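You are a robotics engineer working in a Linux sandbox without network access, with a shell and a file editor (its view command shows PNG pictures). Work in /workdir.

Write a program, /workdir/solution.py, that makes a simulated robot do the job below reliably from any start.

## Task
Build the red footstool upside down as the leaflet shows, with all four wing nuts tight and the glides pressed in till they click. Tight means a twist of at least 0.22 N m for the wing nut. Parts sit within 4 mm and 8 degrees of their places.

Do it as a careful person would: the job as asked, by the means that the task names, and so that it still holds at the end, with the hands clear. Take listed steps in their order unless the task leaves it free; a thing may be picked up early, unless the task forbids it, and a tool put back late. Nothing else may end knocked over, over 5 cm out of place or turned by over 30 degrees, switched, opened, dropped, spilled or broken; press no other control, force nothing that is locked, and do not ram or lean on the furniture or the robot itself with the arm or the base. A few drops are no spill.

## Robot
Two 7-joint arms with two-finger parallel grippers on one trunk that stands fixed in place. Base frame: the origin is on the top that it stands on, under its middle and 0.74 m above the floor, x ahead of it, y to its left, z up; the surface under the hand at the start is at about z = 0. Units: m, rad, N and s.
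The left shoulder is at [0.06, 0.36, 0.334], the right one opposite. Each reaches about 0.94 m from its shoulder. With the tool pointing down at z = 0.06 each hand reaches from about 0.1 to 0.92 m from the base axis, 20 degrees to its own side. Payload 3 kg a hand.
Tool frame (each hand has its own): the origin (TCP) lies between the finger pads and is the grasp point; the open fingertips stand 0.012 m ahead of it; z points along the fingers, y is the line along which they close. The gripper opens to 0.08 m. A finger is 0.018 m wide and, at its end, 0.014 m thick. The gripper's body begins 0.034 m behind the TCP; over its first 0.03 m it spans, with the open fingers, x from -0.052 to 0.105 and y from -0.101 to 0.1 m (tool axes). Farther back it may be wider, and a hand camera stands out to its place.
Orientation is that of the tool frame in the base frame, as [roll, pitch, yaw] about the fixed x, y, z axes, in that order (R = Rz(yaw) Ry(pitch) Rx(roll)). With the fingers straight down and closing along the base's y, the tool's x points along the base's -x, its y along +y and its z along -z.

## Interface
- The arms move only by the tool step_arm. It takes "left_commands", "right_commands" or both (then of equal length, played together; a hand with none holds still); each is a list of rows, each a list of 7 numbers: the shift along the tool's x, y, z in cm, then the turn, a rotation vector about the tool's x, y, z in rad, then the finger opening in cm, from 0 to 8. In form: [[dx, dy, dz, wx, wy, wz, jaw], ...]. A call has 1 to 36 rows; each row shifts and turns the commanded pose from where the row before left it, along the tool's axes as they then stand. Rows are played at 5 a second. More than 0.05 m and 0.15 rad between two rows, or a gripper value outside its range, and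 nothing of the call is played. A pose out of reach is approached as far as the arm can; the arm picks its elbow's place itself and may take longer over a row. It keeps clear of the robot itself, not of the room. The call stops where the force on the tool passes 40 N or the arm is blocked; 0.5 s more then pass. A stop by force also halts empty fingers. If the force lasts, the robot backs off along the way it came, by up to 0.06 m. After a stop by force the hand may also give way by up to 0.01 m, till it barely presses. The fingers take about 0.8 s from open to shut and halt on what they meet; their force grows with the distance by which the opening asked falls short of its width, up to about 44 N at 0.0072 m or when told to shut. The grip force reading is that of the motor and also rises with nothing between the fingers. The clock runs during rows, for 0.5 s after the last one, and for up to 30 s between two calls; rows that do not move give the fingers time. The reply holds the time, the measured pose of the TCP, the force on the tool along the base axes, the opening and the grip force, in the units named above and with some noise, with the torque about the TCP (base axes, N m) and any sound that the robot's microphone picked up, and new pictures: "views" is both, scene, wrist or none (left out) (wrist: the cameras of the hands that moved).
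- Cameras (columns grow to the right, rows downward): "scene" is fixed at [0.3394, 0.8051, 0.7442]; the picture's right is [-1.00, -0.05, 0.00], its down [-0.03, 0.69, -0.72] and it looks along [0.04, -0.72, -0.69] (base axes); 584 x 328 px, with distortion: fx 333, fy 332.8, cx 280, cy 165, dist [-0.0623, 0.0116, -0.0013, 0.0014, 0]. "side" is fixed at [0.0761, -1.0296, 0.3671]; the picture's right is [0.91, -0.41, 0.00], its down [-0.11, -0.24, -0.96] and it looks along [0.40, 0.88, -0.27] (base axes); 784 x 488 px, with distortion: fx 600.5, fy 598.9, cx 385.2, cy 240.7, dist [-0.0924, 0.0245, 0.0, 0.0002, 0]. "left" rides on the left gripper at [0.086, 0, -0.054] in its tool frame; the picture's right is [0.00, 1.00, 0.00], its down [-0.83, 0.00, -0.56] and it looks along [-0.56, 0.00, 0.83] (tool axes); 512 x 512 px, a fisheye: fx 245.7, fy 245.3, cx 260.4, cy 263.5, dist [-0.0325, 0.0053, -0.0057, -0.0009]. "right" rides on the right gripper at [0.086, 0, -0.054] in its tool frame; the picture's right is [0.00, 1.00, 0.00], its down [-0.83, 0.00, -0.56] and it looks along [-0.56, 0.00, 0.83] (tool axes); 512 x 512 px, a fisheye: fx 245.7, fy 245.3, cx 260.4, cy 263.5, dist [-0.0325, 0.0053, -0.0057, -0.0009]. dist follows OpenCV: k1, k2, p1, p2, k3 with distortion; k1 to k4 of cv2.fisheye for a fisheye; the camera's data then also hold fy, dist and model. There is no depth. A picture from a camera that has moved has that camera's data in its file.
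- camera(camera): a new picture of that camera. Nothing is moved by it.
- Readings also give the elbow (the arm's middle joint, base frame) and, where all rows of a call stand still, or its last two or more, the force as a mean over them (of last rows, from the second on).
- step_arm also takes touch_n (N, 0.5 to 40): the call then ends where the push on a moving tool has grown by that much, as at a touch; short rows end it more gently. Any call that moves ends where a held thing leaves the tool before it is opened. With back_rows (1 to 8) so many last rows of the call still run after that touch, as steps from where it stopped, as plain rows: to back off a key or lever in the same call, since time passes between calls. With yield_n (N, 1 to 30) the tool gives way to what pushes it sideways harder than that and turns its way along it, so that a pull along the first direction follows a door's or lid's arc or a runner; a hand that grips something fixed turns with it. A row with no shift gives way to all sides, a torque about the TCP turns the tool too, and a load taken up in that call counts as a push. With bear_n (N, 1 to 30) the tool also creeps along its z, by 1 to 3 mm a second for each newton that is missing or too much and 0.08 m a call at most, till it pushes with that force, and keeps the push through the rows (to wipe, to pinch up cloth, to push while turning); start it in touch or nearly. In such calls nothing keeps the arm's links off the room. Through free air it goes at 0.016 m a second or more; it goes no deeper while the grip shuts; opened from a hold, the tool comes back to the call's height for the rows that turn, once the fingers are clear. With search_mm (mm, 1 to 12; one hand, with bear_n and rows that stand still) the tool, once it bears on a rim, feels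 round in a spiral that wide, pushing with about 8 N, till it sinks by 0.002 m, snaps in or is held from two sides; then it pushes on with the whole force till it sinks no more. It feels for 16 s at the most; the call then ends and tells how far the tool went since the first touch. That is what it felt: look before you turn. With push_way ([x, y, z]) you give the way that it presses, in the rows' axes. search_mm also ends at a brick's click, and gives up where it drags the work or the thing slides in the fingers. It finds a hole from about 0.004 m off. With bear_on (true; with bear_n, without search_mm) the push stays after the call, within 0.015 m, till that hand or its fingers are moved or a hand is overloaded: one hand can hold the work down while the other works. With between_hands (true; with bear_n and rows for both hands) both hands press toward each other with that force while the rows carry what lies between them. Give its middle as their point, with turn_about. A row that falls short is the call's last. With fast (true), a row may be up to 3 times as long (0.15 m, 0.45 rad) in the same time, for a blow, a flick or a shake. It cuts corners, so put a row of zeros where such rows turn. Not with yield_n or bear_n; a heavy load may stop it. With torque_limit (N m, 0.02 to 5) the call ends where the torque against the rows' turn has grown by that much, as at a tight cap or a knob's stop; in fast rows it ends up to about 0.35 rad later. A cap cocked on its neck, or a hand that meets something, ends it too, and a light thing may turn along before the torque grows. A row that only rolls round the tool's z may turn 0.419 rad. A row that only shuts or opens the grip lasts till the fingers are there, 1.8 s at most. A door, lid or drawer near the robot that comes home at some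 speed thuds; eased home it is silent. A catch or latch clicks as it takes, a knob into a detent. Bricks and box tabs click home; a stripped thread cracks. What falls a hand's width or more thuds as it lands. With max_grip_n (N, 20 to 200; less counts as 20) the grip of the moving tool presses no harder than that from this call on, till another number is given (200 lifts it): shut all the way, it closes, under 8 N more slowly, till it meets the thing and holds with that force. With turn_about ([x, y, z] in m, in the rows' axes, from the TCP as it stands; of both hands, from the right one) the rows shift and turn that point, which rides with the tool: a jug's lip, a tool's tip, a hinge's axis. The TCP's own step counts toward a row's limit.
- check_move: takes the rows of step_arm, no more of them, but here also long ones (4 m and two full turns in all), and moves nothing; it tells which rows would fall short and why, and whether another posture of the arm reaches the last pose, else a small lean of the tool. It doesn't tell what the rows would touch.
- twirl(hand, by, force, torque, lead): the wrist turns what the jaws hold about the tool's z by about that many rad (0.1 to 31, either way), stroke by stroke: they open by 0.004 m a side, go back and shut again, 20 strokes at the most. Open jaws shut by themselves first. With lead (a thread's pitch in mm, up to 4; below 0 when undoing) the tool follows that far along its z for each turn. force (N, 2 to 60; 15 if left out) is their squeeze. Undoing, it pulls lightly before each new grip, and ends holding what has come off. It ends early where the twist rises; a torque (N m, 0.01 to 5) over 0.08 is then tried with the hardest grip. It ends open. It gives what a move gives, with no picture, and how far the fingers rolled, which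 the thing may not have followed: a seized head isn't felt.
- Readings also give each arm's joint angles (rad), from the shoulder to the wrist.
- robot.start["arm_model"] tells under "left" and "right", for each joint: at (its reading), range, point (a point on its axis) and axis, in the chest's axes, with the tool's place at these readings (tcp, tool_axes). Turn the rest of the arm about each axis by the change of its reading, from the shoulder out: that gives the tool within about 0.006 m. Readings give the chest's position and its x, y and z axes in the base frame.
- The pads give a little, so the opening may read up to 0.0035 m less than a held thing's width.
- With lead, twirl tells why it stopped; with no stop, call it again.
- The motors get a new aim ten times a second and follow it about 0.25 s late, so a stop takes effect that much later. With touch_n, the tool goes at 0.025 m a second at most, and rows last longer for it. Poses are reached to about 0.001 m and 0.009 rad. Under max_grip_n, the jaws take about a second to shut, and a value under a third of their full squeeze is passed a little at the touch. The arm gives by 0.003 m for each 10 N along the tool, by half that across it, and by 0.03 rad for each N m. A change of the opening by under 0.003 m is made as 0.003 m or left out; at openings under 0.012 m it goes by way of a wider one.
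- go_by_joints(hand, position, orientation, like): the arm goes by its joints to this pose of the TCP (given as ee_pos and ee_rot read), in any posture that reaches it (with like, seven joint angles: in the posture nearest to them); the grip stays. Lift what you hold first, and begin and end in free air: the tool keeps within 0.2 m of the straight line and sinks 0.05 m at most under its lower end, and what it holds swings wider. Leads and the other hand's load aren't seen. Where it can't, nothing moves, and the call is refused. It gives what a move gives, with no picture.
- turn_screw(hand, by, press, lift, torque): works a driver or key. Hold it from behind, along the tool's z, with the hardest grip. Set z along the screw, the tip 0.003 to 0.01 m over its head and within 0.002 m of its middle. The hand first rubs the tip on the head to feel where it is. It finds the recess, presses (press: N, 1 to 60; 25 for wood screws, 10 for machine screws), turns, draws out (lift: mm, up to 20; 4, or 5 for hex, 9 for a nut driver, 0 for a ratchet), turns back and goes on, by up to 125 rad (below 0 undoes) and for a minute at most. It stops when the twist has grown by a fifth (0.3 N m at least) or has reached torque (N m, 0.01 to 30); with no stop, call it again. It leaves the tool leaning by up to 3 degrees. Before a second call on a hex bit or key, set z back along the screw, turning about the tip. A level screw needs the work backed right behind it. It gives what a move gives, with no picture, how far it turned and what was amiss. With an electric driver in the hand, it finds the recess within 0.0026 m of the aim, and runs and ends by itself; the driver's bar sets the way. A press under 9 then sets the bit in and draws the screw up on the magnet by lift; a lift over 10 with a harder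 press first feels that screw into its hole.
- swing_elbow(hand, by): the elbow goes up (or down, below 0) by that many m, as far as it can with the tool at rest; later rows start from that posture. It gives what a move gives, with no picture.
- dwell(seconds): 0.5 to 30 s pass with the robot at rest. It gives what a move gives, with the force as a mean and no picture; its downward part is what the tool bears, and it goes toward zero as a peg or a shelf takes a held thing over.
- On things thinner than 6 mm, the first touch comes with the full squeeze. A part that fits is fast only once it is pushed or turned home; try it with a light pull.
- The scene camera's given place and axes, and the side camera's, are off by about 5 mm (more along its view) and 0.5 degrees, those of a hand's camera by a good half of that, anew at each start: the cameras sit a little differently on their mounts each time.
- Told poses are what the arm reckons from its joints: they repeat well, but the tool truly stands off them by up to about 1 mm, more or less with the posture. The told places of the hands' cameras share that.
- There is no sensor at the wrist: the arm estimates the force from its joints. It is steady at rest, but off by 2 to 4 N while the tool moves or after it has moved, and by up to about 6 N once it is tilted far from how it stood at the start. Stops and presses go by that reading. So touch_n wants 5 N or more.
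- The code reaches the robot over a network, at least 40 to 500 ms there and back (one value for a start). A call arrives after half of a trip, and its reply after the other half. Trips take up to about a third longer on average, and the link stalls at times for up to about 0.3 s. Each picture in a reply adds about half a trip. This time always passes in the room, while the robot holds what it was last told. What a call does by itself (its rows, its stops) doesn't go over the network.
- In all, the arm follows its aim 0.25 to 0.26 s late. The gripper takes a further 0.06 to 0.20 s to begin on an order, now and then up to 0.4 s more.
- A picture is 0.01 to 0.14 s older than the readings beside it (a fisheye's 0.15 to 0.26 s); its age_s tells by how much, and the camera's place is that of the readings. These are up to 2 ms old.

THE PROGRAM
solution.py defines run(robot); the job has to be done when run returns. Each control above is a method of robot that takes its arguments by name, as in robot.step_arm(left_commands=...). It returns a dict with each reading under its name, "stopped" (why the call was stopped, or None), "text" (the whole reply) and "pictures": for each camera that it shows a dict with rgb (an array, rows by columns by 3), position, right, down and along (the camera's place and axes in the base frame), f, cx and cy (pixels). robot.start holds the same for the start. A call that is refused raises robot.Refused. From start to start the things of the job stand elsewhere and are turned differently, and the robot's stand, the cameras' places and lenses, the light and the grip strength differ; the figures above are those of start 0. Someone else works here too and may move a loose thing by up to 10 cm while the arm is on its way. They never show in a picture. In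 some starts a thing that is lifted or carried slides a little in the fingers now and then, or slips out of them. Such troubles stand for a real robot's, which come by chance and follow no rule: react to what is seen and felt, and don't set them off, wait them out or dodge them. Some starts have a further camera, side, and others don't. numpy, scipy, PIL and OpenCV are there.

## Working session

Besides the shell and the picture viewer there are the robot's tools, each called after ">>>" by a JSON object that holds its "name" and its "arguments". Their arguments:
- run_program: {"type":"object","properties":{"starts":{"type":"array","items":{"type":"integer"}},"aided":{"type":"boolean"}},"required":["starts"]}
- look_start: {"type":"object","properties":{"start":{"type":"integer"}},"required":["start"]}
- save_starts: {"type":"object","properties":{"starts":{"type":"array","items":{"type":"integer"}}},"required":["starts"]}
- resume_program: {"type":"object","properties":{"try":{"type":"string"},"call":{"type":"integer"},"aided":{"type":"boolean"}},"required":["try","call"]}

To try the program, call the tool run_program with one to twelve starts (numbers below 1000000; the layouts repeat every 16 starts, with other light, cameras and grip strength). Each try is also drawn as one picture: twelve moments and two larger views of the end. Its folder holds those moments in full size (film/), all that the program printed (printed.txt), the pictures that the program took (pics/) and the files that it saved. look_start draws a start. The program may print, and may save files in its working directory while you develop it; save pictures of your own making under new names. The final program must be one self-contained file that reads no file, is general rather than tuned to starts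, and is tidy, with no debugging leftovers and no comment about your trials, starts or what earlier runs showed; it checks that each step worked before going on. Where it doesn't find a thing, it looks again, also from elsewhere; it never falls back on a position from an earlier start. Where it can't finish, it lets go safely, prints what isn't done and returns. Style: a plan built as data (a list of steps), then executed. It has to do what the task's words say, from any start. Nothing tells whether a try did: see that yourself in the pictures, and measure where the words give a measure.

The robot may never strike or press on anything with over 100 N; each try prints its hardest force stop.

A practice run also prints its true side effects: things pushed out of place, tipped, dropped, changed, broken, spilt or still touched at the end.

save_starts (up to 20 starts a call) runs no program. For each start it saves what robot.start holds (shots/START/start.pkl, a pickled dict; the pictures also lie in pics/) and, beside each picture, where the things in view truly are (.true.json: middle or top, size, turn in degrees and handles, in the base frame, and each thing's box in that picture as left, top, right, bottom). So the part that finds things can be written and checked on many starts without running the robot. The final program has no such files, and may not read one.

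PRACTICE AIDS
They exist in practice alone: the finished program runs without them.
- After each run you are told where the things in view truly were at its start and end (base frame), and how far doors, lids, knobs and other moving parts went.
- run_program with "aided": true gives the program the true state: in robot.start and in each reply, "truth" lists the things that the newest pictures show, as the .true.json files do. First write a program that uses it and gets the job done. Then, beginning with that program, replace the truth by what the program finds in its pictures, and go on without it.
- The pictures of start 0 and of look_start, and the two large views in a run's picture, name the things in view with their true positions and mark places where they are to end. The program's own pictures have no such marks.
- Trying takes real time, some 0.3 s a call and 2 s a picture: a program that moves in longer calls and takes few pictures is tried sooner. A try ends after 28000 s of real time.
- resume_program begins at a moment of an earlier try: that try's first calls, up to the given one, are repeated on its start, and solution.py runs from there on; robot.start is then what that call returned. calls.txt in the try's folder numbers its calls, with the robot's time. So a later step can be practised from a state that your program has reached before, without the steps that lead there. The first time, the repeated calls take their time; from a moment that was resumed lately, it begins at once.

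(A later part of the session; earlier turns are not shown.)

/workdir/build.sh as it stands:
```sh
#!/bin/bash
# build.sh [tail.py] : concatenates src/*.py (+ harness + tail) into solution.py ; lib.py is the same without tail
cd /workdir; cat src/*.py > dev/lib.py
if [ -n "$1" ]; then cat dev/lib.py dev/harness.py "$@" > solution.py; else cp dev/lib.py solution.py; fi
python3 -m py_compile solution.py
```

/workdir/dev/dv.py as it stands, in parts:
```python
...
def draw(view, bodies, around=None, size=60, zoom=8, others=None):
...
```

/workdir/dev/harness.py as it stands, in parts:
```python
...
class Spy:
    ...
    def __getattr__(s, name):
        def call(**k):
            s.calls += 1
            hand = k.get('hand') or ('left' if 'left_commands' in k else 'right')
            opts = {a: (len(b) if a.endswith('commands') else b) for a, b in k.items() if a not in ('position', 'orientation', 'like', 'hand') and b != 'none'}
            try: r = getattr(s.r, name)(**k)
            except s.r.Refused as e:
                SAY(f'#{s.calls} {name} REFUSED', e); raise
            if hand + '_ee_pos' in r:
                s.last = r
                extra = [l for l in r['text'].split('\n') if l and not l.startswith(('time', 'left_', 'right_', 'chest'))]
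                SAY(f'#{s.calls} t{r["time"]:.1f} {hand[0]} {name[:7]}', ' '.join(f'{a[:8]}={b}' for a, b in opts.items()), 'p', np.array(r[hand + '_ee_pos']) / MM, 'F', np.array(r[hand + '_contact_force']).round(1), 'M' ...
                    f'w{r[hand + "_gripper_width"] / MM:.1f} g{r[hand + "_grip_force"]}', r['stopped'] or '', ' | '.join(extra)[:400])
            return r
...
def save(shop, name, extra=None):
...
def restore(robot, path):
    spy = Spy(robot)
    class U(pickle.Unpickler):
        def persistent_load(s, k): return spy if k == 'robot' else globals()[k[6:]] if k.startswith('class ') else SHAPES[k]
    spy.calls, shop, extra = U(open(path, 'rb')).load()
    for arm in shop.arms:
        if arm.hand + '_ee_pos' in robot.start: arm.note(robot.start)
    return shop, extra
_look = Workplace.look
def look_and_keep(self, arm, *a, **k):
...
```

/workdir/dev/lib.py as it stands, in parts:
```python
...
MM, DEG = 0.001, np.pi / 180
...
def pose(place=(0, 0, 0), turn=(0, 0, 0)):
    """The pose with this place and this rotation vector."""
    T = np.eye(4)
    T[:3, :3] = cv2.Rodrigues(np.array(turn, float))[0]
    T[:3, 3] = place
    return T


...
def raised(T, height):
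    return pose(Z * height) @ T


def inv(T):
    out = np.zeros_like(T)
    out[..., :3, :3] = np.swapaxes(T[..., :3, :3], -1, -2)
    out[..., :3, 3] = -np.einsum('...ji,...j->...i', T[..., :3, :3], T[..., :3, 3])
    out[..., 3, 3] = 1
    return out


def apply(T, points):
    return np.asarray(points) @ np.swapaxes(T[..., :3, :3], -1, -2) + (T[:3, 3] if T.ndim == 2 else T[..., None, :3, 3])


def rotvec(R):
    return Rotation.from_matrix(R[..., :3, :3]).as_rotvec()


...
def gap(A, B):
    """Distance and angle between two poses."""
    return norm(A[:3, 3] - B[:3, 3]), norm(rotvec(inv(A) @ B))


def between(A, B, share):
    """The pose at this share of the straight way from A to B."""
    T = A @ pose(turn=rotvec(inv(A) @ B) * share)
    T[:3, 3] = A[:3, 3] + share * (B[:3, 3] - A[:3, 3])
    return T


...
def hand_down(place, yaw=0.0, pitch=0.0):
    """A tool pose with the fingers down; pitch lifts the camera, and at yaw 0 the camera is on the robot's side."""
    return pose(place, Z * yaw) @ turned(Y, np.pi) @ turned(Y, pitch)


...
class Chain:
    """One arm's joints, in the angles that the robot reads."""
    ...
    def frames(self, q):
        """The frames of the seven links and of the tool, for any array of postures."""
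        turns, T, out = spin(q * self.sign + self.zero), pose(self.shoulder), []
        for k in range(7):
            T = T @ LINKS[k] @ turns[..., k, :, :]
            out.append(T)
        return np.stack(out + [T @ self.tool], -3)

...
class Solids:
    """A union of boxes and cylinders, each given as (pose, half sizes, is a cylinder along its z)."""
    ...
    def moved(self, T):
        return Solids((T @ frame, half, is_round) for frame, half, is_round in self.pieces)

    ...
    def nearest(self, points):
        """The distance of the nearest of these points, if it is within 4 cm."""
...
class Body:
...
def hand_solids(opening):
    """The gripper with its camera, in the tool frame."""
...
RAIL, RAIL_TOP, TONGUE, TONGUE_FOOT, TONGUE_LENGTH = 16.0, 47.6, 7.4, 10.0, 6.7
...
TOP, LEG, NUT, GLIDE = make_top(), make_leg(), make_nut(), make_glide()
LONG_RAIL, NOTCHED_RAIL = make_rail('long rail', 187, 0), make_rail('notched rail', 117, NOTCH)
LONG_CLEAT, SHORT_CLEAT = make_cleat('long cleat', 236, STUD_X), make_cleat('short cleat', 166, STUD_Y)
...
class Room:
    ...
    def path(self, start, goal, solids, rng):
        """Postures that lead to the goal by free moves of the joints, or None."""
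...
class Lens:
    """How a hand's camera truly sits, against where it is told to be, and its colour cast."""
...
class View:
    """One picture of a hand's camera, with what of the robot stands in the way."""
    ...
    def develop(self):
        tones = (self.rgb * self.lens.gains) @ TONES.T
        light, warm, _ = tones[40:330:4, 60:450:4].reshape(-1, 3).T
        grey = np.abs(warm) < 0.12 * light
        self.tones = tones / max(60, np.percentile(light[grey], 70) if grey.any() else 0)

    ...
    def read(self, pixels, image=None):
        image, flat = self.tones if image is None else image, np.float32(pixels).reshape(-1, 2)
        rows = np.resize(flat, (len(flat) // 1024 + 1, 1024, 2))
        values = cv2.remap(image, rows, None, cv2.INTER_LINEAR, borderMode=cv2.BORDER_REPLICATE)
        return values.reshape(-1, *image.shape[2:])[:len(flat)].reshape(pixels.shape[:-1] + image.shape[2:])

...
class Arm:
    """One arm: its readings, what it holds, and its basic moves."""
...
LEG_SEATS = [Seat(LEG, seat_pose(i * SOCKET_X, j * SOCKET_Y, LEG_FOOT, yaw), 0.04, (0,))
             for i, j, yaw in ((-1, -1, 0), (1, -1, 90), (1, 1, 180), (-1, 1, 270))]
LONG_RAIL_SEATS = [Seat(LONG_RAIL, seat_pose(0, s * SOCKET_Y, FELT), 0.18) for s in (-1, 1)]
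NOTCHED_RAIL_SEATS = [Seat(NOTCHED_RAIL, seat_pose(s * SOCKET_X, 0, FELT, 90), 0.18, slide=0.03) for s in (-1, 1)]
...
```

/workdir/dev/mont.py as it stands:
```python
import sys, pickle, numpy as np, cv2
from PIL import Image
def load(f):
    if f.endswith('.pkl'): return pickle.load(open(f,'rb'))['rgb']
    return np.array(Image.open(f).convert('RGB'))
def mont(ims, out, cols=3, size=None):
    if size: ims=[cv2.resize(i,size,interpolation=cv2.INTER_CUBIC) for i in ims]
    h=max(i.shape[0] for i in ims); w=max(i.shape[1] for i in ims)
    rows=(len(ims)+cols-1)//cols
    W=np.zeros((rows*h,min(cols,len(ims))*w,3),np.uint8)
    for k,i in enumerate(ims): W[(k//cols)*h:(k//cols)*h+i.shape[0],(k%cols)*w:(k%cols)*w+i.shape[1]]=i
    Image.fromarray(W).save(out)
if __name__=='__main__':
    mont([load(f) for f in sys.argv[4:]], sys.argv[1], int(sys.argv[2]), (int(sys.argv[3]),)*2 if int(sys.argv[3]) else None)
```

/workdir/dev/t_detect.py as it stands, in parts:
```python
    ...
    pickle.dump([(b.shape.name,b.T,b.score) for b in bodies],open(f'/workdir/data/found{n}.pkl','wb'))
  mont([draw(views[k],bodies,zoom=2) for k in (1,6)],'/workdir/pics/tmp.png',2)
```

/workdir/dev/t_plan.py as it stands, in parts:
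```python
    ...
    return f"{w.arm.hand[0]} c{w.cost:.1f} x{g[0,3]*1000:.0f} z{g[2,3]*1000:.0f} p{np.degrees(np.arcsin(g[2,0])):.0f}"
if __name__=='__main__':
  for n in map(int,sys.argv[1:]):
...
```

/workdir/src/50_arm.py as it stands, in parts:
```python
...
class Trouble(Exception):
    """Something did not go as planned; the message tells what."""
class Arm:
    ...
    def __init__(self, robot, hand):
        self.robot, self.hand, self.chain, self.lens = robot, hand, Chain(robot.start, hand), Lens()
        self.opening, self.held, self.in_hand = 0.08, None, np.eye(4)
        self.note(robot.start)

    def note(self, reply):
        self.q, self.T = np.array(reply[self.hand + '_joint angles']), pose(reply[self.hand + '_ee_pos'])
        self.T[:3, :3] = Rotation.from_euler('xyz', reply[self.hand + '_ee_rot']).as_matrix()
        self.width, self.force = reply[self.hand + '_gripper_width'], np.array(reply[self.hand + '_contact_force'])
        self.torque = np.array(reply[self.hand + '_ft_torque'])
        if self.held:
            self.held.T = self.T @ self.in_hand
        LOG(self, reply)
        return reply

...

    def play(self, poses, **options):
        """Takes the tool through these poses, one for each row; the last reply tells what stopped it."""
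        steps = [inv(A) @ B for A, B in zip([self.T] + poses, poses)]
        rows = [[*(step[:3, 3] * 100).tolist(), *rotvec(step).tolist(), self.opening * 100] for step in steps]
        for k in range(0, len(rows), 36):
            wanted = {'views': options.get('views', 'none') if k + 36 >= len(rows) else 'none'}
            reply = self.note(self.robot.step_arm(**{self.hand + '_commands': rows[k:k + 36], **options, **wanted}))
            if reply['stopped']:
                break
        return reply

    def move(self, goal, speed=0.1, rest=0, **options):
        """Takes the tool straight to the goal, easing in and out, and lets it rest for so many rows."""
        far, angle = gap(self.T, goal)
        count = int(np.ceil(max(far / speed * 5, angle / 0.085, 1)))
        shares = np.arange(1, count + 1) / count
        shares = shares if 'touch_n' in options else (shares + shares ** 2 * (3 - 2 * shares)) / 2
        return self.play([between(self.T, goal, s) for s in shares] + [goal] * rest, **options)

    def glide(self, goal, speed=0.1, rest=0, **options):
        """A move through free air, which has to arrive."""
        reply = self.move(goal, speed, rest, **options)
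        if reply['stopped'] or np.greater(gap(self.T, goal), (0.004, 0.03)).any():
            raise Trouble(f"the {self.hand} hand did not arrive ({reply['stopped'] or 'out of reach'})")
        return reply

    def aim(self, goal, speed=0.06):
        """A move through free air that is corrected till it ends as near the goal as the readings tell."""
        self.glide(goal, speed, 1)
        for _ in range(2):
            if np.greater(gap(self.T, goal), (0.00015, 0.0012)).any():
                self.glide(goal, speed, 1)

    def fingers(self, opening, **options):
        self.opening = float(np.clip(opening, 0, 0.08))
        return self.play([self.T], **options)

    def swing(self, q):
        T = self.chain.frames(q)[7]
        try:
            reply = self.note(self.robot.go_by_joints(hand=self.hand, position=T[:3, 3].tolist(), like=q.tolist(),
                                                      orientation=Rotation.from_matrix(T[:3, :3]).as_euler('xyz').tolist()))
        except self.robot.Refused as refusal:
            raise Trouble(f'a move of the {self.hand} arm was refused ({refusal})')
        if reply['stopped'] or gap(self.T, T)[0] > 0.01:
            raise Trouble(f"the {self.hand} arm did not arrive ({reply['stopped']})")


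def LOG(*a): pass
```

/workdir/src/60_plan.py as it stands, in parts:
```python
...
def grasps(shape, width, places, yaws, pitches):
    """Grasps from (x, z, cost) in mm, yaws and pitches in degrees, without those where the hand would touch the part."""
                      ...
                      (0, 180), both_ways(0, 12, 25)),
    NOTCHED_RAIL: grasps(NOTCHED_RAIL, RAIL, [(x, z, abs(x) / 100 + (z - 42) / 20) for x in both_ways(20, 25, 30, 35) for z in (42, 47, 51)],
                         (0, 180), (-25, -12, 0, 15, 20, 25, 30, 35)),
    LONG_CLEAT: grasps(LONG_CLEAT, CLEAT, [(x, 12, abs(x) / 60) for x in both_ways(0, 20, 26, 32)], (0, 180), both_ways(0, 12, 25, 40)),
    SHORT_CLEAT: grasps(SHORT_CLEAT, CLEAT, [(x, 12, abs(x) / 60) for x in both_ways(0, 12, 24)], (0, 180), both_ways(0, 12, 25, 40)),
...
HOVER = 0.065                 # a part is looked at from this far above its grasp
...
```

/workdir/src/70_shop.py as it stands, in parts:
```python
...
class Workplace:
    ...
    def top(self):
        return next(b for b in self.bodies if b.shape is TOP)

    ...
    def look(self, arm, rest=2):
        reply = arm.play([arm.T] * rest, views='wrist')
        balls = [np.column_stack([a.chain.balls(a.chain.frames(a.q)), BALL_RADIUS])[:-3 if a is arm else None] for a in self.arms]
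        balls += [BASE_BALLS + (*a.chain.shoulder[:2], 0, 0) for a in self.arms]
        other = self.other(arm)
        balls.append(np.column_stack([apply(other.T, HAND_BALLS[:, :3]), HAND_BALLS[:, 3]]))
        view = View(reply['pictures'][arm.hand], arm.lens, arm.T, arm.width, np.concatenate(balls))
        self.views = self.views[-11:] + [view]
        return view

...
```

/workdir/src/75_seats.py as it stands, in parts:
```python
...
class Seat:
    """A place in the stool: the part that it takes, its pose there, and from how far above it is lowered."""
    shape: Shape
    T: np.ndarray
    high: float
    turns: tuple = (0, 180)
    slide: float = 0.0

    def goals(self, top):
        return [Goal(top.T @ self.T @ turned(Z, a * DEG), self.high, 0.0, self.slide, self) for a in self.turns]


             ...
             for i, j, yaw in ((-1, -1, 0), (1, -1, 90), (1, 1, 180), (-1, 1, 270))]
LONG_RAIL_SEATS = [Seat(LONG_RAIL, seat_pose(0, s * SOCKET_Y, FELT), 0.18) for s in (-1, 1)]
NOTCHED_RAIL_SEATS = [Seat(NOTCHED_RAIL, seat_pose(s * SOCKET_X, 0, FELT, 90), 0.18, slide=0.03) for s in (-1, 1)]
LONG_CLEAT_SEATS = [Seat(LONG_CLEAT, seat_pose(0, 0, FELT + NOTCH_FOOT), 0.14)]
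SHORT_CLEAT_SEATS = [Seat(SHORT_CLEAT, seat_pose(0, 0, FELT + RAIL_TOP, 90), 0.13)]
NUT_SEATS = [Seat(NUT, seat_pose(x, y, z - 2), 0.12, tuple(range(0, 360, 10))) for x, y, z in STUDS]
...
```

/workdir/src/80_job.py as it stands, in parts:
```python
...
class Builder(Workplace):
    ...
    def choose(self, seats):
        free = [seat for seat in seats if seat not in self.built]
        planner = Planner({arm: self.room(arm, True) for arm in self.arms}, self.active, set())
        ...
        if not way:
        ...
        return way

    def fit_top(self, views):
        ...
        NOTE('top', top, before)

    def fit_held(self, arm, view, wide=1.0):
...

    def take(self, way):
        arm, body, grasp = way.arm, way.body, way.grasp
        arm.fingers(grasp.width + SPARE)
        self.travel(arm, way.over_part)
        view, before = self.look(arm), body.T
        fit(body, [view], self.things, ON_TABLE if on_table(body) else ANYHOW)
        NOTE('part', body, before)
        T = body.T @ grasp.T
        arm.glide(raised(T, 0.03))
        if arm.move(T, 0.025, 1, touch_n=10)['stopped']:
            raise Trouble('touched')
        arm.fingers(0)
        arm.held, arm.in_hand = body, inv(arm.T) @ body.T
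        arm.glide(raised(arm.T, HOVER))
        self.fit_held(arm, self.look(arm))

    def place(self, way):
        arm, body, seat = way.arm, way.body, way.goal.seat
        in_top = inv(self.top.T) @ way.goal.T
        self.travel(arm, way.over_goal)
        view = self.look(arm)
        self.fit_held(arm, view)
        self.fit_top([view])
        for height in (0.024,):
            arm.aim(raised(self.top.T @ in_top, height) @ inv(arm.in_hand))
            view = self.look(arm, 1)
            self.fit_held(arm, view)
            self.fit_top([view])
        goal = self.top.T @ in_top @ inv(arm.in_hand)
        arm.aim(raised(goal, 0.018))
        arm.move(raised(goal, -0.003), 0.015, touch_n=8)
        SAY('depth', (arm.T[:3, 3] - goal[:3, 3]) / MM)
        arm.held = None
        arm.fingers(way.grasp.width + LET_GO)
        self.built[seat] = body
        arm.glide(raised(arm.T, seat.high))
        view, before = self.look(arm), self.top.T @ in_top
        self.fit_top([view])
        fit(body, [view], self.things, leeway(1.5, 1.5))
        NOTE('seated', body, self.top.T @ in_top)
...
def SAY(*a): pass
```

```bash
cd /workdir && grep err runs/011_start14/log.txt | cut -c1-400
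```

```text
 [0. 0. 0.] err [-0.1  0.  -0.2] [-0.  0.  0.] dq [0 0 0 0 0 0 0] F [-1.2  0.3 -0.2] [3.142, 0.002, -1.644] [0.5342, 0.1825, 0.2644] [0.749, 0.607, 0.138, 1.375, -0.084, 1.166, -0.602] [-3.780676925645926e-09, 3.285096218542251e-09, 1.1587909336754588e-10]
 [ 0.  0. 20.] err [-0.2 -0.3 -0.2] [-0.  0.  0.] dq [  0 -14   3 -29   2  44   0] F [-2.2  0.2 -2.3] [3.142, 0.002, -1.644] [0.5341, 0.1822, 0.2844] [0.749, 0.593, 0.141, 1.346, -0.082, 1.21, -0.602] [-3.780676925645926e-09, 3.285096218542251e-09, 1.1587909336754588e-10]
 [  0.   0. -20.] err [-0.2  0.   0. ] [-0.  0.  0.] dq [ -2  14   0  28  -4 -44   2] F [-1.7  1.9 -0.8] [3.142, 0.002, -1.644] [0.5341, 0.1825, 0.2646] [0.747, 0.607, 0.141, 1.374, -0.086, 1.166, -0.6] [-3.780676925645926e-09, 3.285096218542251e-09, 1.1587909336754588e-10]
 [10.  0.  0.] err [ 0.2 -0.6 -0.3] [-0.  0.  0.] dq [ -7  25  -3 -41  -1  16 -13] F [-3.5 -0.2 -1.2] [3.142, 0.002, -1.644] [0.5445, 0.1819, 0.2643] [0.74, 0.632, 0.138, 1.333, -0.087, 1.182, -0.613] [-3.780676925645926e-09, 3.285096218542251e-09, 1.1587909336754588e-10]
 [-10.   0.   0.] err [ 0.1 -0.3 -0.1] [-0.  0.  0.] dq [  5 -25   5  42   0 -16  13] F [-1.2  1.5  0.2] [3.142, 0.002, -1.644] [0.5344, 0.1822, 0.2645] [0.745, 0.607, 0.143, 1.375, -0.087, 1.166, -0.6] [-3.780676925645926e-09, 3.285096218542251e-09, 1.1587909336754588e-10]
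 [ 0. 10.  0.] err [0.1 0.1 0.1] [-0.  0.  0.] dq [ 12  30   0 -50  -4  19  10] F [-1.3  0.4 -2.7] [3.142, 0.002, -1.644] [0.5344, 0.1926, 0.2647] [0.757, 0.637, 0.143, 1.325, -0.091, 1.185, -0.59] [-3.780676925645926e-09, 3.285096218542251e-09, 1.1587909336754588e-10]
 [  0. -10.   0.] err [0.  0.4 0. ] [-0.  0.  0.] dq [-12 -28   2  47   2 -19  -9] F [-0.6  2.2 -1.7] [3.142, 0.002, -1.644] [0.5343, 0.1829, 0.2646] [0.745, 0.609, 0.145, 1.372, -0.089, 1.166, -0.599] [-3.780676925645926e-09, 3.285096218542251e-09, 1.1587909336754588e-10]
```

```bash
cd /workdir && python3 - <<'EOF'
import sys; sys.path.insert(0,'dev')
from dv import *
import re,ast
st=pickle.load(open('shots/14/start.pkl','rb')); ch=Chain(st,'right')
for l in open('runs/011_start14/log.txt'):
    if 'err' in l:
        rot,pos,q=[ast.literal_eval(x) for x in re.findall(r'\[[^\]]*,[^\]]*\]',l)[:3]]
        T=ch.frames(np.array(q))[7]; R=pose(pos); R[:3,:3]=Rotation.from_euler('xyz',rot).as_matrix()
        print((T[:3,3]-pos)*1000, rotvec(T@inv(R))*1000)
# told camera orientation vs tool reading
for c in (27,32,34,38,45,50,55,58,62,69,73,78,81,85,92):
    d=pickle.load(open(f'/workdir/runs/009_start14/v{c}.pkl','rb'))[0]
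    print(c,Rotation.from_matrix(d['tool'][:3,:3]).as_euler('xyz').round(3), Rotation.from_matrix(d['tool'][:3,:3]).as_quat().round(4), (inv(d['tool'])@d['told'])[:3,3]*1000, rotvec(inv(d['tool'])@d['told'])*1000, d['shift']*1000)
EOF
```

```text
[ 0.025 -0.536 -0.425] [-1.586  2.005  0.19 ]
[-0.631  0.029 -0.413] [-2.006  3.092 -0.286]
[ 0.248 -0.232 -0.026] [-0.723  1.087 -0.637]
[ 0.484 -0.472  0.109] [-1.043  0.894  0.013]
[-0.003 -0.33  -0.311] [-1.216  1.79  -0.52 ]
[ 0.471 -0.58  -0.171] [-0.881  0.391 -1.114]
[-0.068  0.087 -0.341] [-0.605  0.654  0.663]
27 [ 3.139  0.    -1.653] [-0.677  0.736  0.001 -0.001] [ 86.384   0.047 -54.   ] [-467.413 -468.871 1519.503] [0. 0. 0. 0. 0. 0.]
32 [-3.141  0.002 -1.644] [-0.681  0.733  0.001  0.001] [ 86.337   0.156 -53.773] [-468.629 -466.232 1520.684] [0. 0. 0. 0. 0. 0.]
34 [ 3.138 -0.002 -1.557] [ 0.712 -0.702 -0.001  0.002] [ 86.125  -0.419 -54.23 ] [-468.764 -466.596 1519.921] [0. 0. 0. 0. 0. 0.]
38 [ 3.135  0.007 -1.55 ] [ 0.714 -0.7   -0.005 -0.   ] [ 86.544   0.264 -54.107] [-468.996 -467.302 1521.083] [0. 0. 0. 0. 0. 0.]
45 [ 3.141  0.009 -1.55 ] [ 0.714 -0.7   -0.003 -0.003] [ 86.238  -0.075 -53.978] [-467.818 -467.753 1521.183] [0. 0. 0. 0. 0. 0.]
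50 [3.14  0.    0.182] [0.996 0.091 0.    0.001] [ 87.064  -0.058 -54.2  ] [-467.025 -468.503 1519.655] [0. 0. 0. 0. 0. 0.]
55 [ 3.14  -0.002  0.198] [0.995 0.099 0.001 0.001] [ 86.87    0.256 -54.026] [-467.929 -470.212 1520.759] [0. 0. 0. 0. 0. 0.]
58 [3.141 0.    0.012] [1.    0.006 0.    0.   ] [ 87.106   0.077 -54.4  ] [-468.029 -469.474 1520.17 ] [0. 0. 0. 0. 0. 0.]
62 [-3.14  -0.007  0.021] [ 1.     0.011  0.004 -0.001] [ 86.893   0.231 -53.994] [-468.267 -468.165 1521.227] [0. 0. 0. 0. 0. 0.]
69 [3.138 0.    0.028] [1.    0.014 0.    0.002] [ 87.044  -0.168 -54.301] [-468.216 -468.579 1519.357] [0. 0. 0. 0. 0. 0.]
73 [3.14  0.002 0.848] [ 0.911  0.411 -0.001  0.001] [ 86.807   0.363 -54.273] [-466.486 -468.277 1519.618] [0. 0. 0. 0. 0. 0.]
78 [-3.138 -0.002  0.841] [ 0.913  0.408  0.    -0.002] [ 86.596   0.794 -54.43 ] [-467.221 -468.849 1520.711] [0. 0. 0. 0. 0. 0.]
81 [-3.138  0.    -2.604] [-0.266  0.964 -0.002  0.001] [ 85.457  -0.591 -54.198] [-467.884 -468.005 1519.621] [0. 0. 0. 0. 0. 0.]
85 [ 3.133 -0.005 -2.62 ] [-0.258  0.966  0.004 -0.004] [ 85.536  -0.591 -54.18 ] [-468.082 -467.604 1519.664] [0. 0. 0. 0. 0. 0.]
92 [-3.14  -0.005 -2.628] [-0.254  0.967 -0.001 -0.002] [ 85.582  -0.299 -53.972] [-467.628 -468.232 1520.663] [0. 0. 0. 0. 0. 0.]
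```

```bash
cd /workdir
cat > /tmp/opt.py <<'EOF'
import sys; sys.path.insert(0,'/workdir/dev')
from dv import *
cloud=np.concatenate([apply(s.T,LEG.cloud) for s in LEG_SEATS]+[TOP.cloud]+[apply(s.T,LONG_RAIL.cloud) for s in LONG_RAIL_SEATS])
hand=hand_solids(0.024)
for slide in (25,30,33):
  for z in (47,51,54):
    print('slide',slide,'z',z)
    for p in (5,10,15,20,25,30,35,40):
        row=[]
        for x in (-42,-38,-34,-30,-26,-22,22,26,30,34,38,42):
            T=raised(NOTCHED_RAIL_SEATS[1].T,slide*MM)@hand_down((x*MM,0,z*MM),0,p*DEG)
            row.append(min(hand.nearest(apply(inv(raised(T,h)),cloud)) for h in (0,0.01,0.02,0.03,0.05,0.07))/MM)
        if max(row)>2: print('  p',p,np.round(row).astype(int))
EOF
OMP_NUM_THREADS=1 python3 /tmp/opt.py
```

```text
slide 25 z 47
slide 25 z 51
slide 25 z 54
  p 20 [  2  -1  -5  -6  -7  -8 -20 -22 -23 -23 -23 -23]
  p 30 [  2   0  -4  -7 -11 -13 -23 -23 -23 -23 -23 -23]
slide 30 z 47
  p 20 [  3  -1  -4  -8  -9 -10 -20 -23 -23 -23 -23 -23]
slide 30 z 51
  p 15 [  3   3   2  -2  -5  -8 -14 -18 -21 -22 -23 -23]
  p 20 [  3  -1  -3  -4  -5  -6 -19 -22 -22 -23 -23 -23]
  p 30 [  4   1  -3  -6 -10 -11 -23 -23 -23 -23 -23 -23]
slide 30 z 54
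  p 10 [  0   3   2   1   0  -2 -13 -13 -14 -18 -22 -22]
  p 15 [  6   5   1  -2  -5  -7 -13 -17 -21 -23 -23 -23]
  p 20 [  2   1   0  -1  -2  -3 -20 -23 -23 -23 -23 -23]
  p 25 [  4   3   3   2   2  -2 -22 -23 -23 -23 -23 -23]
  p 30 [  6   2  -1  -5  -8  -9 -23 -23 -23 -23 -23 -23]
slide 33 z 47
  p 15 [  2   2   1  -2  -5  -8 -14 -17 -21 -23 -23 -23]
  p 20 [  2  -1  -4  -5  -6  -7 -20 -23 -23 -23 -23 -23]
  p 30 [  3   0  -3  -7 -10 -12 -23 -23 -23 -23 -23 -23]
slide 33 z 51
  p 10 [  0   3   2   1   0  -2 -13 -13 -14 -18 -22 -22]
  p 15 [  6   5   1  -2  -5  -7 -13 -17 -21 -23 -23 -23]
  p 20 [  2   1   0  -1  -2  -3 -20 -23 -23 -23 -23 -23]
  p 25 [  4   3   3   2   2  -2 -22 -23 -23 -23 -23 -23]
  p 30 [  6   2  -1  -5  -8  -9 -23 -23 -23 -23 -23 -23]
slide 33 z 54
  p 10 [  0   4   5   4   0  -3 -13 -13 -13 -17 -19 -19]
  p 15 [  6   5   1  -1  -3  -4 -13 -16 -20 -21 -21 -23]
  p 20 [  5   4   3   2   1   0 -20 -23 -23 -23 -23 -23]
  p 25 [  7   6   6   5   3  -1 -23 -22 -23 -23 -23 -23]
  p 30 [  7   4   0  -3  -7  -7 -23 -23 -23 -23 -23 -23]
```

```bash
cd /workdir && python3 - <<'EOF'
s=open('src/50_arm.py').read()
a=s.index('    def play('); b=s.index('    def swing(')
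s=s[:a]+'''    def play(self, poses, **options):
        """Takes the tool through these poses, one for each row; the last reply tells what stopped it."""
        for k in range(0, len(poses), 36):
            line = [self.aim] + poses[k:k + 36]
            rows = [[*(step[:3, 3] * 100).tolist(), *rotvec(step).tolist(), self.opening * 100]
                    for step in inv(np.array(line[:-1])) @ line[1:]]
            wanted = {'views': options.get('views', 'none') if k + 36 >= len(poses) else 'none'}
            reply = self.note(self.robot.step_arm(**{self.hand + '_commands': rows, **options, **wanted}))
            self.aim = line[-1]
            if reply['stopped']:
                self.aim = min((between(A, B, s) for A, B in zip(line, line[1:]) for s in np.linspace(0, 1, 11)),
                               key=lambda T: np.dot(gap(T, self.T), (1, 0.05)))
                break
        if np.greater(gap(self.aim, self.T), (0.003, 0.03)).any():
            self.aim = self.T
        return reply

    def move(self, goal, speed=0.1, rest=0, **options):
        """Takes the tool straight to the goal, easing in and out, and lets it rest for so many rows."""
        far, angle = gap(self.aim, goal)
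        count = int(np.ceil(max(far / speed * 5, angle / 0.085, 1)))
        shares = np.arange(1, count + 1) / count
        shares = shares if 'touch_n' in options else (shares + shares ** 2 * (3 - 2 * shares)) / 2
        return self.play([between(self.aim, goal, s) for s in shares] + [goal] * rest, **options)

    def glide(self, goal, speed=0.1, rest=0, **options):
        """A move through free air, which has to arrive."""
        reply = self.move(goal, speed, rest, **options)
        if not reply['stopped'] and np.greater(gap(self.T, goal), (0.0012, 0.01)).any():
            self.aim = self.T
            reply = self.move(goal, speed, rest, **options)
        if reply['stopped'] or np.greater(gap(self.T, goal), (0.004, 0.03)).any():
            raise Trouble(f"the {self.hand} hand did not arrive ({reply['stopped'] or 'out of reach'})")
        return reply

    def fingers(self, opening, **options):
        self.opening = float(np.clip(opening, 0, 0.08))
        return self.play([self.aim], **options)

'''+s[b:]
s=s.replace("        self.note(robot.start)\n","        self.note(robot.start)\n        self.aim = self.T  # the commanded pose\n")
s=s.replace("""        if reply['stopped'] or gap(self.T, T)[0] > 0.01:
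            raise Trouble(f"the {self.hand} arm did not arrive ({reply['stopped']})")
""","""        self.aim = T
        if reply['stopped'] or gap(self.T, T)[0] > 0.01:
            self.aim = self.T
            raise Trouble(f"the {self.hand} arm did not arrive ({reply['stopped']})")
""")
s=s.replace("        LOG(self, reply)\n","").replace("\n\ndef LOG(*a): pass\n","")
open('src/50_arm.py','w').write(s)
s=open('src/70_shop.py').read()
s=s.replace("arm.play([arm.T] * rest, views='wrist')","arm.play([arm.aim] * rest, views='wrist')")
open('src/70_shop.py','w').write(s)
s=open('src/60_plan.py').read()
a=s.index('    NOTCHED_RAIL: grasps'); b=s.index('    LONG_CLEAT: grasps')
s=s[:a]+'''    NOTCHED_RAIL: [g for side, yaw in ((1, 180), (-1, 0)) for g in grasps(NOTCHED_RAIL, RAIL, [(side * 38, 53, 0)], [yaw], (25, 15))],
'''+s[b:]
open('src/60_plan.py','w').write(s)
s=open('src/75_seats.py').read()
s=s.replace("slide=0.03)","slide=0.033)")
s=s.replace("    slide: float = 0.0\n\n","    slide: float = 0.0\n    depth: float = 0.014\n\n")
s=s.replace("0.18) for s in","0.18, depth=0.05) for s in").replace("slide=0.033)","slide=0.033, depth=0.05)").replace(", 0.14)]",", 0.14, depth=0.025)]").replace(", 0.13)]",", 0.13, depth=0.025)]")
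open('src/75_seats.py','w').write(s)
s=open('src/80_job.py').read()
a=s.index("        for height in (0.024,):"); b=s.index("        SAY('depth'")
s=s[:a]+'''        arm.glide(raised(self.top.T @ in_top, seat.depth + 0.01) @ inv(arm.in_hand), 0.05)
        view = self.look(arm, 1)
        self.fit_held(arm, view)
        self.fit_top([view])
        goal = self.top.T @ in_top @ inv(arm.in_hand)
        arm.glide(raised(goal, seat.depth + 0.005), 0.02)
        arm.move(raised(goal, seat.slide or -0.003), 0.015, touch_n=8)
        self.look(arm, 1)
'''+s[b:]
s=s.replace("arm.glide(raised(arm.T, seat.high))","arm.glide(raised(arm.aim, seat.high - seat.slide))\n        body.T = self.top.T @ in_top").replace("arm.glide(raised(arm.T, HOVER))","arm.glide(raised(arm.aim, HOVER))")
open('src/80_job.py','w').write(s)
s=open('dev/harness.py').read()
s=s.replace("arm.note(robot.start)\n","arm.note(robot.start)\n        vars(arm).setdefault('aim', arm.T)\n")
s=s.replace("if l and not l.startswith(('time', 'left_', 'right_', 'chest'))]","if l and not l.startswith(('time', 'left_', 'right_', 'chest', 'left joints allow', 'right joints allow', 'stopped'))]").replace("r['stopped'] or ''","(r['stopped'] or '').split('; the commanded')[0].replace('the force on the tool changed by as much as was asked', 'TOUCH')").replace("f'{a[:8]}={b}'","f'{a[:5]}={b}'")
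open('dev/harness.py','w').write(s)
EOF
cat > dev/t1.py <<'EOF'

def run(robot):
    try:
        shop, _ = restore(robot, '/workdir/runs/009_start14/leg3.pkl')
        for name, seats in (('long', LONG_RAIL_SEATS), ('notched', NOTCHED_RAIL_SEATS), ('lcleat', LONG_CLEAT_SEATS), ('scleat', SHORT_CLEAT_SEATS)):
            for k in range(len(seats)):
                way = shop.choose(seats)
                shop.take(way); save(shop, f'took_{name}{k}')
                shop.place(way); save(shop, f'{name}{k}')
    except Exception:
        SAY(traceback.format_exc())
EOF
./build.sh dev/t1.py
```

```text
(no output)
```

>>> {"name": "resume_program", "arguments": {"try": "009_start14", "call": 114}}

```text
start 14: the program ran to its end; ended at 355 s after 94 calls; force stops 0; side effects: wstool cleat0 is still touched; picture: runs/012_start14/film.png
truly, at the start (base frame, m): padded footstool top middle [0.372, 0.005, 0.069], turned -89.0 degrees; turned leg middle [0.609, 0.327, 0.089], turned -161.0 degrees; turned leg middle [0.469, 0.434, 0.089], turned -169.0 degrees; turned leg middle [0.191, 0.445, 0.089], turned -25.0 degrees; turned leg middle [0.534, 0.182, 0.089], turned 85.0 degrees; long rail middle [0.448, -0.252, 0.024], turned -86.0 degrees; long rail middle [0.594, -0.323, 0.024], turned 127.0 degrees; notched rail middle [0.381, -0.293, 0.024], turned 107.0 degrees; notched rail middle [0.464, -0.419, 0.024], turned -63.0 degrees; long cleat middle [0.293, -0.279, 0.006], turned -101.0 degrees; short cleat middle [0.147, -0.157, 0.006], turned 84.0 degrees; wing nut middle [0.186, 0.263, 0.01], turned 135.0 degrees; wing nut middle [0.217, 0.011, 0.01], turned 76.0 degrees; wing nut middle [0.087, 0.128, 0.01], turned -35.0 degrees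; wing nut middle [0.271, 0.453, 0.01], turned 169.0 degrees; floor glide middle [0.292, 0.52, 0.011], turned 50.0 degrees
truly, at the end (base frame, m): padded footstool top middle [0.372, 0.005, 0.069], turned -89.0 degrees; turned leg middle [0.298, -0.106, 0.144], turned 1.0 degrees; turned leg middle [0.445, 0.117, 0.144], turned -179.0 degrees; turned leg middle [0.295, 0.114, 0.144], turned -90.0 degrees; turned leg middle [0.449, -0.103, 0.144], turned 91.0 degrees; long rail middle [0.448, 0.006, 0.092], turned -89.0 degrees; notched rail middle [0.37, 0.116, 0.092], turned 1.0 degrees; long cleat middle [0.46, -0.381, 0.086], turned -106.0 degrees; short cleat middle [0.147, -0.157, 0.006], turned 84.0 degrees; wing nut middle [0.186, 0.263, 0.01], turned 135.0 degrees; wing nut middle [0.217, 0.011, 0.01], turned 76.0 degrees; wing nut middle [0.087, 0.128, 0.01], turned -35.0 degrees; wing nut middle [0.271, 0.453, 0.01], turned 169.0 degrees; floor glide middle [0.292, 0.52, 0.011], turned 50.0 degrees; floor glide middle [0.162, 0.206, 0.011], turned -58.0 degrees; floor glide middle [0.382, 0.432, 0.011], turned 97.0 degrees
```

```bash
cd /workdir; grep -v '^#' runs/012_start14/log.txt | cut -c1-150; grep -E 'TOUCH|stopped|w1[0-9]\.|w2[0-4]\.' runs/012_start14/log.txt | grep -E 'TOUCH|stopped|=1 p' | cut -c1-170
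```

```text
  part long rail score 0.92 at [ 446.71 -251.96    0.03] yaw 94.1 tilt 0.0 moved [0.16 0.71 0.02] [-0.   -0.   -0.05]
  held long rail score 0.72 at [ 446.24 -251.86   64.73] yaw 93.9 tilt 0.7 moved [0.13 0.46 0.1 ] [ 0.56 -0.36  0.08]
== saved took_long0 at call 125, cpu 4
  held long rail score 0.80 at [297.8   4.1 246.7] yaw 90.3 tilt 0.5 moved [-0.04  0.13  0.3 ] [ 0.13  0.48 -0.06]
  top top score 0.92 at [371.75   5.28   0.11] yaw 90.7 tilt 0.2 moved [ 0.41  1.2  -0.29] [-0.04  0.08 -0.05]
  held long rail score 0.57 at [296.68   4.89 127.56] yaw 90.7 tilt 0.7 moved [-0.19 -0.01 -0.21] [-0.02  0.25  0.12]
  top top score 0.82 at [371.28   5.39   0.32] yaw 90.8 tilt 0.2 moved [0.1  0.49 0.2 ] [-0.02 -0.01  0.03]
depth [-0.65  0.27  0.51]
  top top score 0.94 at [371.52   5.01   0.04] yaw 90.7 tilt 0.3 moved [-0.28 -0.22 -0.28] [-0.02  0.08 -0.1 ]
  seated long rail score 0.61 at [294.98   4.61  67.69] yaw 90.8 tilt 0.8 moved [0.15 1.78 0.51] [-0.69  0.02  0.09]
== saved long0 at call 136, cpu 4
  part long rail score 0.86 at [ 593.04 -323.9    -0.02] yaw -53.3 tilt 0.0 moved [-0.41 -0.57  0.01] [ 0.   -0.   -0.03]
  held long rail score 0.90 at [ 592.73 -324.29   65.  ] yaw -53.5 tilt 0.8 moved [ 0.22  0.68 -0.06] [ 0.82 -0.06  0.21]
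== saved took_long1 at call 145, cpu 5
  held long rail score 0.82 at [447.35   5.99 247.26] yaw 90.7 tilt 0.3 moved [-0.49 -0.27  0.11] [-0.3   0.38 -0.14]
  top top score 0.78 at [372.     4.8   -0.07] yaw 90.7 tilt 0.3 moved [-0.26 -0.49 -0.1 ] [ 0.02 -0.04 -0.  ]
  held long rail score 0.66 at [446.5    5.55 127.73] yaw 90.4 tilt 0.5 moved [ 0.03 -0.14 -0.49] [-0.17 -0.06  0.27]
  top top score 0.83 at [372.95   4.76   0.04] yaw 90.6 tilt 0.2 moved [-0.18 -0.95  0.11] [-0.   -0.1  -0.05]
depth [ 0.4  -0.37  1.08]
  top top score 0.94 at [372.58   5.05  -0.12] yaw 90.6 tilt 0.2 moved [ 0.32  0.41 -0.17] [-0.03  0.02 -0.03]
  seated long rail score 0.67 at [447.53   5.89  67.68] yaw 90.7 tilt 0.3 moved [-0.14 -0.02  0.53] [-0.01  0.09  0.11]
== saved long1 at call 157, cpu 7
  part notched rail score 0.71 at [ 464.37 -420.06    0.  ] yaw -63.5 tilt 0.0 moved [0.89 0.56 0.  ] [-0.   -0.    0.02]
  held notched rail score 0.46 at [ 464.2  -420.06   64.51] yaw -63.3 tilt 0.8 moved [-0.4   0.44 -0.  ] [0.56 0.47 0.26]
== saved took_notched0 at call 166, cpu 7
  held notched rail score 0.48 at [371.44 114.57 246.11] yaw 0.6 tilt 1.0 moved [0.31 0.   0.1 ] [ 0.13 -0.17  0.02]
  top top score 0.82 at [372.36   4.91  -0.17] yaw 90.6 tilt 0.3 moved [-0.06  0.19 -0.04] [0.03 0.06 0.03]
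  held notched rail score 0.00 at [371.4  115.12 126.5 ] yaw 0.8 tilt 0.6 moved [0. 0. 0.] [0. 0. 0.]
  top top score 0.68 at [372.17   5.2   -0.1 ] yaw 90.6 tilt 0.2 moved [0.22 0.2  0.07] [-0.01 -0.07  0.01]
depth [-0.    0.25 32.28]
  top top score 0.77 at [372.2    4.7   -0.25] yaw 90.7 tilt 0.2 moved [-0.47 -0.04 -0.15] [0.02 0.03 0.02]
  seated notched rail score 0.54 at [370.66 115.55  66.59] yaw 0.1 tilt 0.4 moved [-0.32  0.63  0.06] [-0.05 -0.22 -0.52]
== saved notched0 at call 177, cpu 8
  part notched rail score 0.68 at [ 381.1  -293.36    0.02] yaw -73.4 tilt 0.0 moved [ 0.89  0.55 -0.  ] [-0.   -0.   -0.03]
  held notched rail score 0.48 at [ 381.16 -294.43   64.78] yaw -73.3 tilt 0.4 moved [-0.69  0.17  0.17] [ 0.3  -0.22 -0.02]
== saved took_notched1 at call 186, cpu 8
  held notched rail score 0.51 at [ 373.73 -105.36  246.5 ] yaw 0.2 tilt 0.7 moved [ 0.89  0.21 -0.01] [-0.01  0.15  0.15]
  top top score 0.89 at [371.36   4.98  -0.18] yaw 90.7 tilt 0.2 moved [0.33 0.82 0.07] [0.01 0.03 0.09]
  held notched rail score 0.00 at [ 372.62 -104.16  126.98] yaw 0.7 tilt 0.2 moved [0. 0. 0.] [0. 0. 0.]
  top top score 0.73 at [372.44   5.28  -0.06] yaw 90.9 tilt 0.3 moved [ 0.32 -1.09  0.12] [0.01 0.02 0.17]
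depth [-0.18  0.04 32.61]
  top top score 0.87 at [371.54   4.77   0.  ] yaw 91.0 tilt 0.3 moved [-0.47  0.91  0.06] [-0.01  0.02  0.06]
  seated notched rail score 0.53 at [ 373.41 -104.15   67.93] yaw 0.6 tilt 0.3 moved [-0.01  0.69  0.16] [ 0.06 -0.09 -0.41]
== saved notched1 at call 197, cpu 9
  part long cleat score 0.96 at [ 293.07 -279.69    0.05] yaw -101.3 tilt 0.0 moved [1.13 1.09 0.03] [ 0.   -0.   -0.13]
  held long cleat score 0.78 at [ 293.54 -280.01   65.48] yaw -101.4 tilt 0.2 moved [ 0.11  0.25 -0.23] [0.02 0.17 0.05]
== saved took_lcleat0 at call 206, cpu 10
Traceback (most recent call last):
  File "solution.py", line 1198, in swing
    reply = self.note(self.robot.go_by_joints(hand=self.hand, position=T[:3, 3].tolist(), like=q.tolist(),
                      ~~~~~~~~~~~~~~~~~~~~~~~^^^^^^^^^^^^^^^^^^^^^^^^^^^^^^^^^^^^^^^^^^^^^^^^^^^^^^^^^^^^^
  File "solution.py", line 1536, in call
    try: r = getattr(s.r, name)(**k)
             ~~~~~~~~~~~~~~~~~~^^^^^
Refused: it found no way there; nothing moved

During handling of the above exception, another exception occurred:

Traceback (most recent call last):
  File "solution.py", line 1582, in run
    shop.place(way); save(shop, f'{name}{k}')
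    ~~~~~~~~~~^^^^^
  File "solution.py", line 1495, in place
    self.travel(arm, way.over_goal)
    ~~~~~~~~~~~^^^^^^^^^^^^^^^^^^^^
  File "solution.py", line 1360, in travel
    arm.swing(station)
    ~~~~~~~~~^^^^^^^^^
  File "solution.py", line 1201, in swing
    raise Trouble(f'a move of the {self.hand} arm was refused ({refusal})')
<run_path>.Trouble: a move of the right arm was refused (it found no way there; nothing moved)

#123 t208.4 r step_ar right=1 p [ 444.8 -229.8   40.3] F [-0.9  1.2  1.1] M [-0.21 -0.03 -0.15] w15.6 g36.5  
#132 t226.9 r step_ar right=20 touch=8 p [295.7  27.1 108.5] F [-1.4  0.5  1. ] M [-0.09 -0.06 -0.06] w15.6 g35.6 stopped in row 20 (right hand): TOUCH 
#134 t229.3 r step_ar right=1 p [295.7  27.1 108.5] F [-1.2 -0.1  0.7] M [-0.05 -0.03 -0.05] w23.7 g0.0  
#143 t244.0 r step_ar right=1 p [ 580.2 -306.3   45.8] F [-0.6  1.6  0.5] M [-0.2   0.17 -0.03] w15.6 g35.9  
#153 t266.3 r step_ar right=20 touch=8 p [448.  -15.9 113.9] F [-2.2  1.5  0.9] M [-0.2  -0.22 -0.08] w15.6 g35.3 stopped in row 20 (right hand): TOUCH 
#155 t268.7 r step_ar right=1 p [448.1 -15.9 113.9] F [-2.3  1.6  0.5] M [-0.2  -0.21 -0.04] w23.7 g0.0  
#164 t284.5 r step_ar right=1 p [ 447.9 -386.    53.3] F [-1.5  0.4 -0.1] M [-0.1   0.05 -0.03] w15.2 g36.0  
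#175 t302.3 r step_ar right=1 p [332.8 115.  152.3] F [-1.4  1.8  1.3] M [-0.15 -0.01  0.08] w24.2 g0.2  
#184 t316.3 r step_ar right=1 p [ 370.1 -256.9   53.2] F [-1.2  0.2  1.8] M [-0.05  0.03 -0.14] w15.2 g35.7  
#195 t333.9 r step_ar right=1 p [ 336.2 -105.4  153.6] F [-0.1  2.2  1.9] M [-0.26  0.2   0.03] w24.2 g0.1  
#204 t350.0 r step_ar right=1 p [ 297.8 -253.9   12.9] F [-0.4  0.   1.2] M [-0.17  0.09 -0.06] w23.0 g35.7  
```

```bash
cd /workdir && tail -32 runs/012_start14/log.txt | grep '^#' | cut -c1-200; cat > dev/vv.py <<'EOF'
import sys; sys.path.insert(0,'/workdir/dev')
from dv import *
BY={s.name:s for s in vars(lib).values() if isinstance(s,Shape)}
def loadv(run,call,lenses=None):
    import glob
    d,shift,gains,width,hand,bodies=pickle.load(open(glob.glob(f'/workdir/runs/{run}*/v{call}.pkl')[0],'rb'))
    v=View.__new__(View); vars(v).update(d); v.lens=Lens(shift,gains) if lenses is None else lenses.setdefault(hand,Lens(shift,gains))
    v.hand=Solids(p for p in hand_solids(width).pieces if p[0][0,3]<0.03).moved(v.tool); v.develop(); v.side=hand; v.width=width
    bs=[Body(BY[n],T) for n,T,h,b in bodies]
    for b,(n,T,h,bu) in zip(bs,bodies): b.held,b.built=h,bu
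    return v,bs
if __name__=='__main__':
    # vv.py run zoom overlay(0/1) calls...   (call or call:x:y:size crop)
    run,zoom,ov=sys.argv[1],float(sys.argv[2]),int(sys.argv[3]); ims=[]
    for c in sys.argv[4:]:
        c=c.split(':'); v,bs=loadv(run,c[0]); z=zoom if len(c)==1 else zoom*512/int(c[3])
        im=draw(v,bs if ov else [],zoom=z)
        if len(c)>1: x,y,s=(int(float(k)*z) for k in c[1:]); im=im[max(0,y-s//2):y+s//2,max(0,x-s//2):x+s//2]
        cv2.putText(im,c[0],(3,14),0,0.5,(255,255,0)); ims.append(im)
    mont(ims,'/workdir/pics/tmp.png',min(len(ims),3 if len(ims)!=4 else 2))
EOF
ls runs/012_start14/v* | tr '\n' ' '; python3 dev/vv.py 012 1.1 0 125 130 166 171 174 197
```

```text
runs/012_start14/v120.pkl runs/012_start14/v125.pkl runs/012_start14/v128.pkl runs/012_start14/v130.pkl runs/012_start14/v133.pkl runs/012_start14/v136.pkl runs/012_start14/v140.pkl runs/012_start14/v145.pkl runs/012_start14/v149.pkl runs/012_start14/v151.pkl runs/012_start14/v154.pkl runs/012_start14/v157.pkl runs/012_start14/v161.pkl runs/012_start14/v166.pkl runs/012_start14/v169.pkl runs/012_start14/v171.pkl runs/012_start14/v174.pkl runs/012_start14/v177.pkl runs/012_start14/v181.pkl runs/012_start14/v186.pkl runs/012_start14/v189.pkl runs/012_start14/v191.pkl runs/012_start14/v194.pkl runs/012_start14/v197.pkl runs/012_start14/v201.pkl runs/012_start14/v206.pkl 
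```

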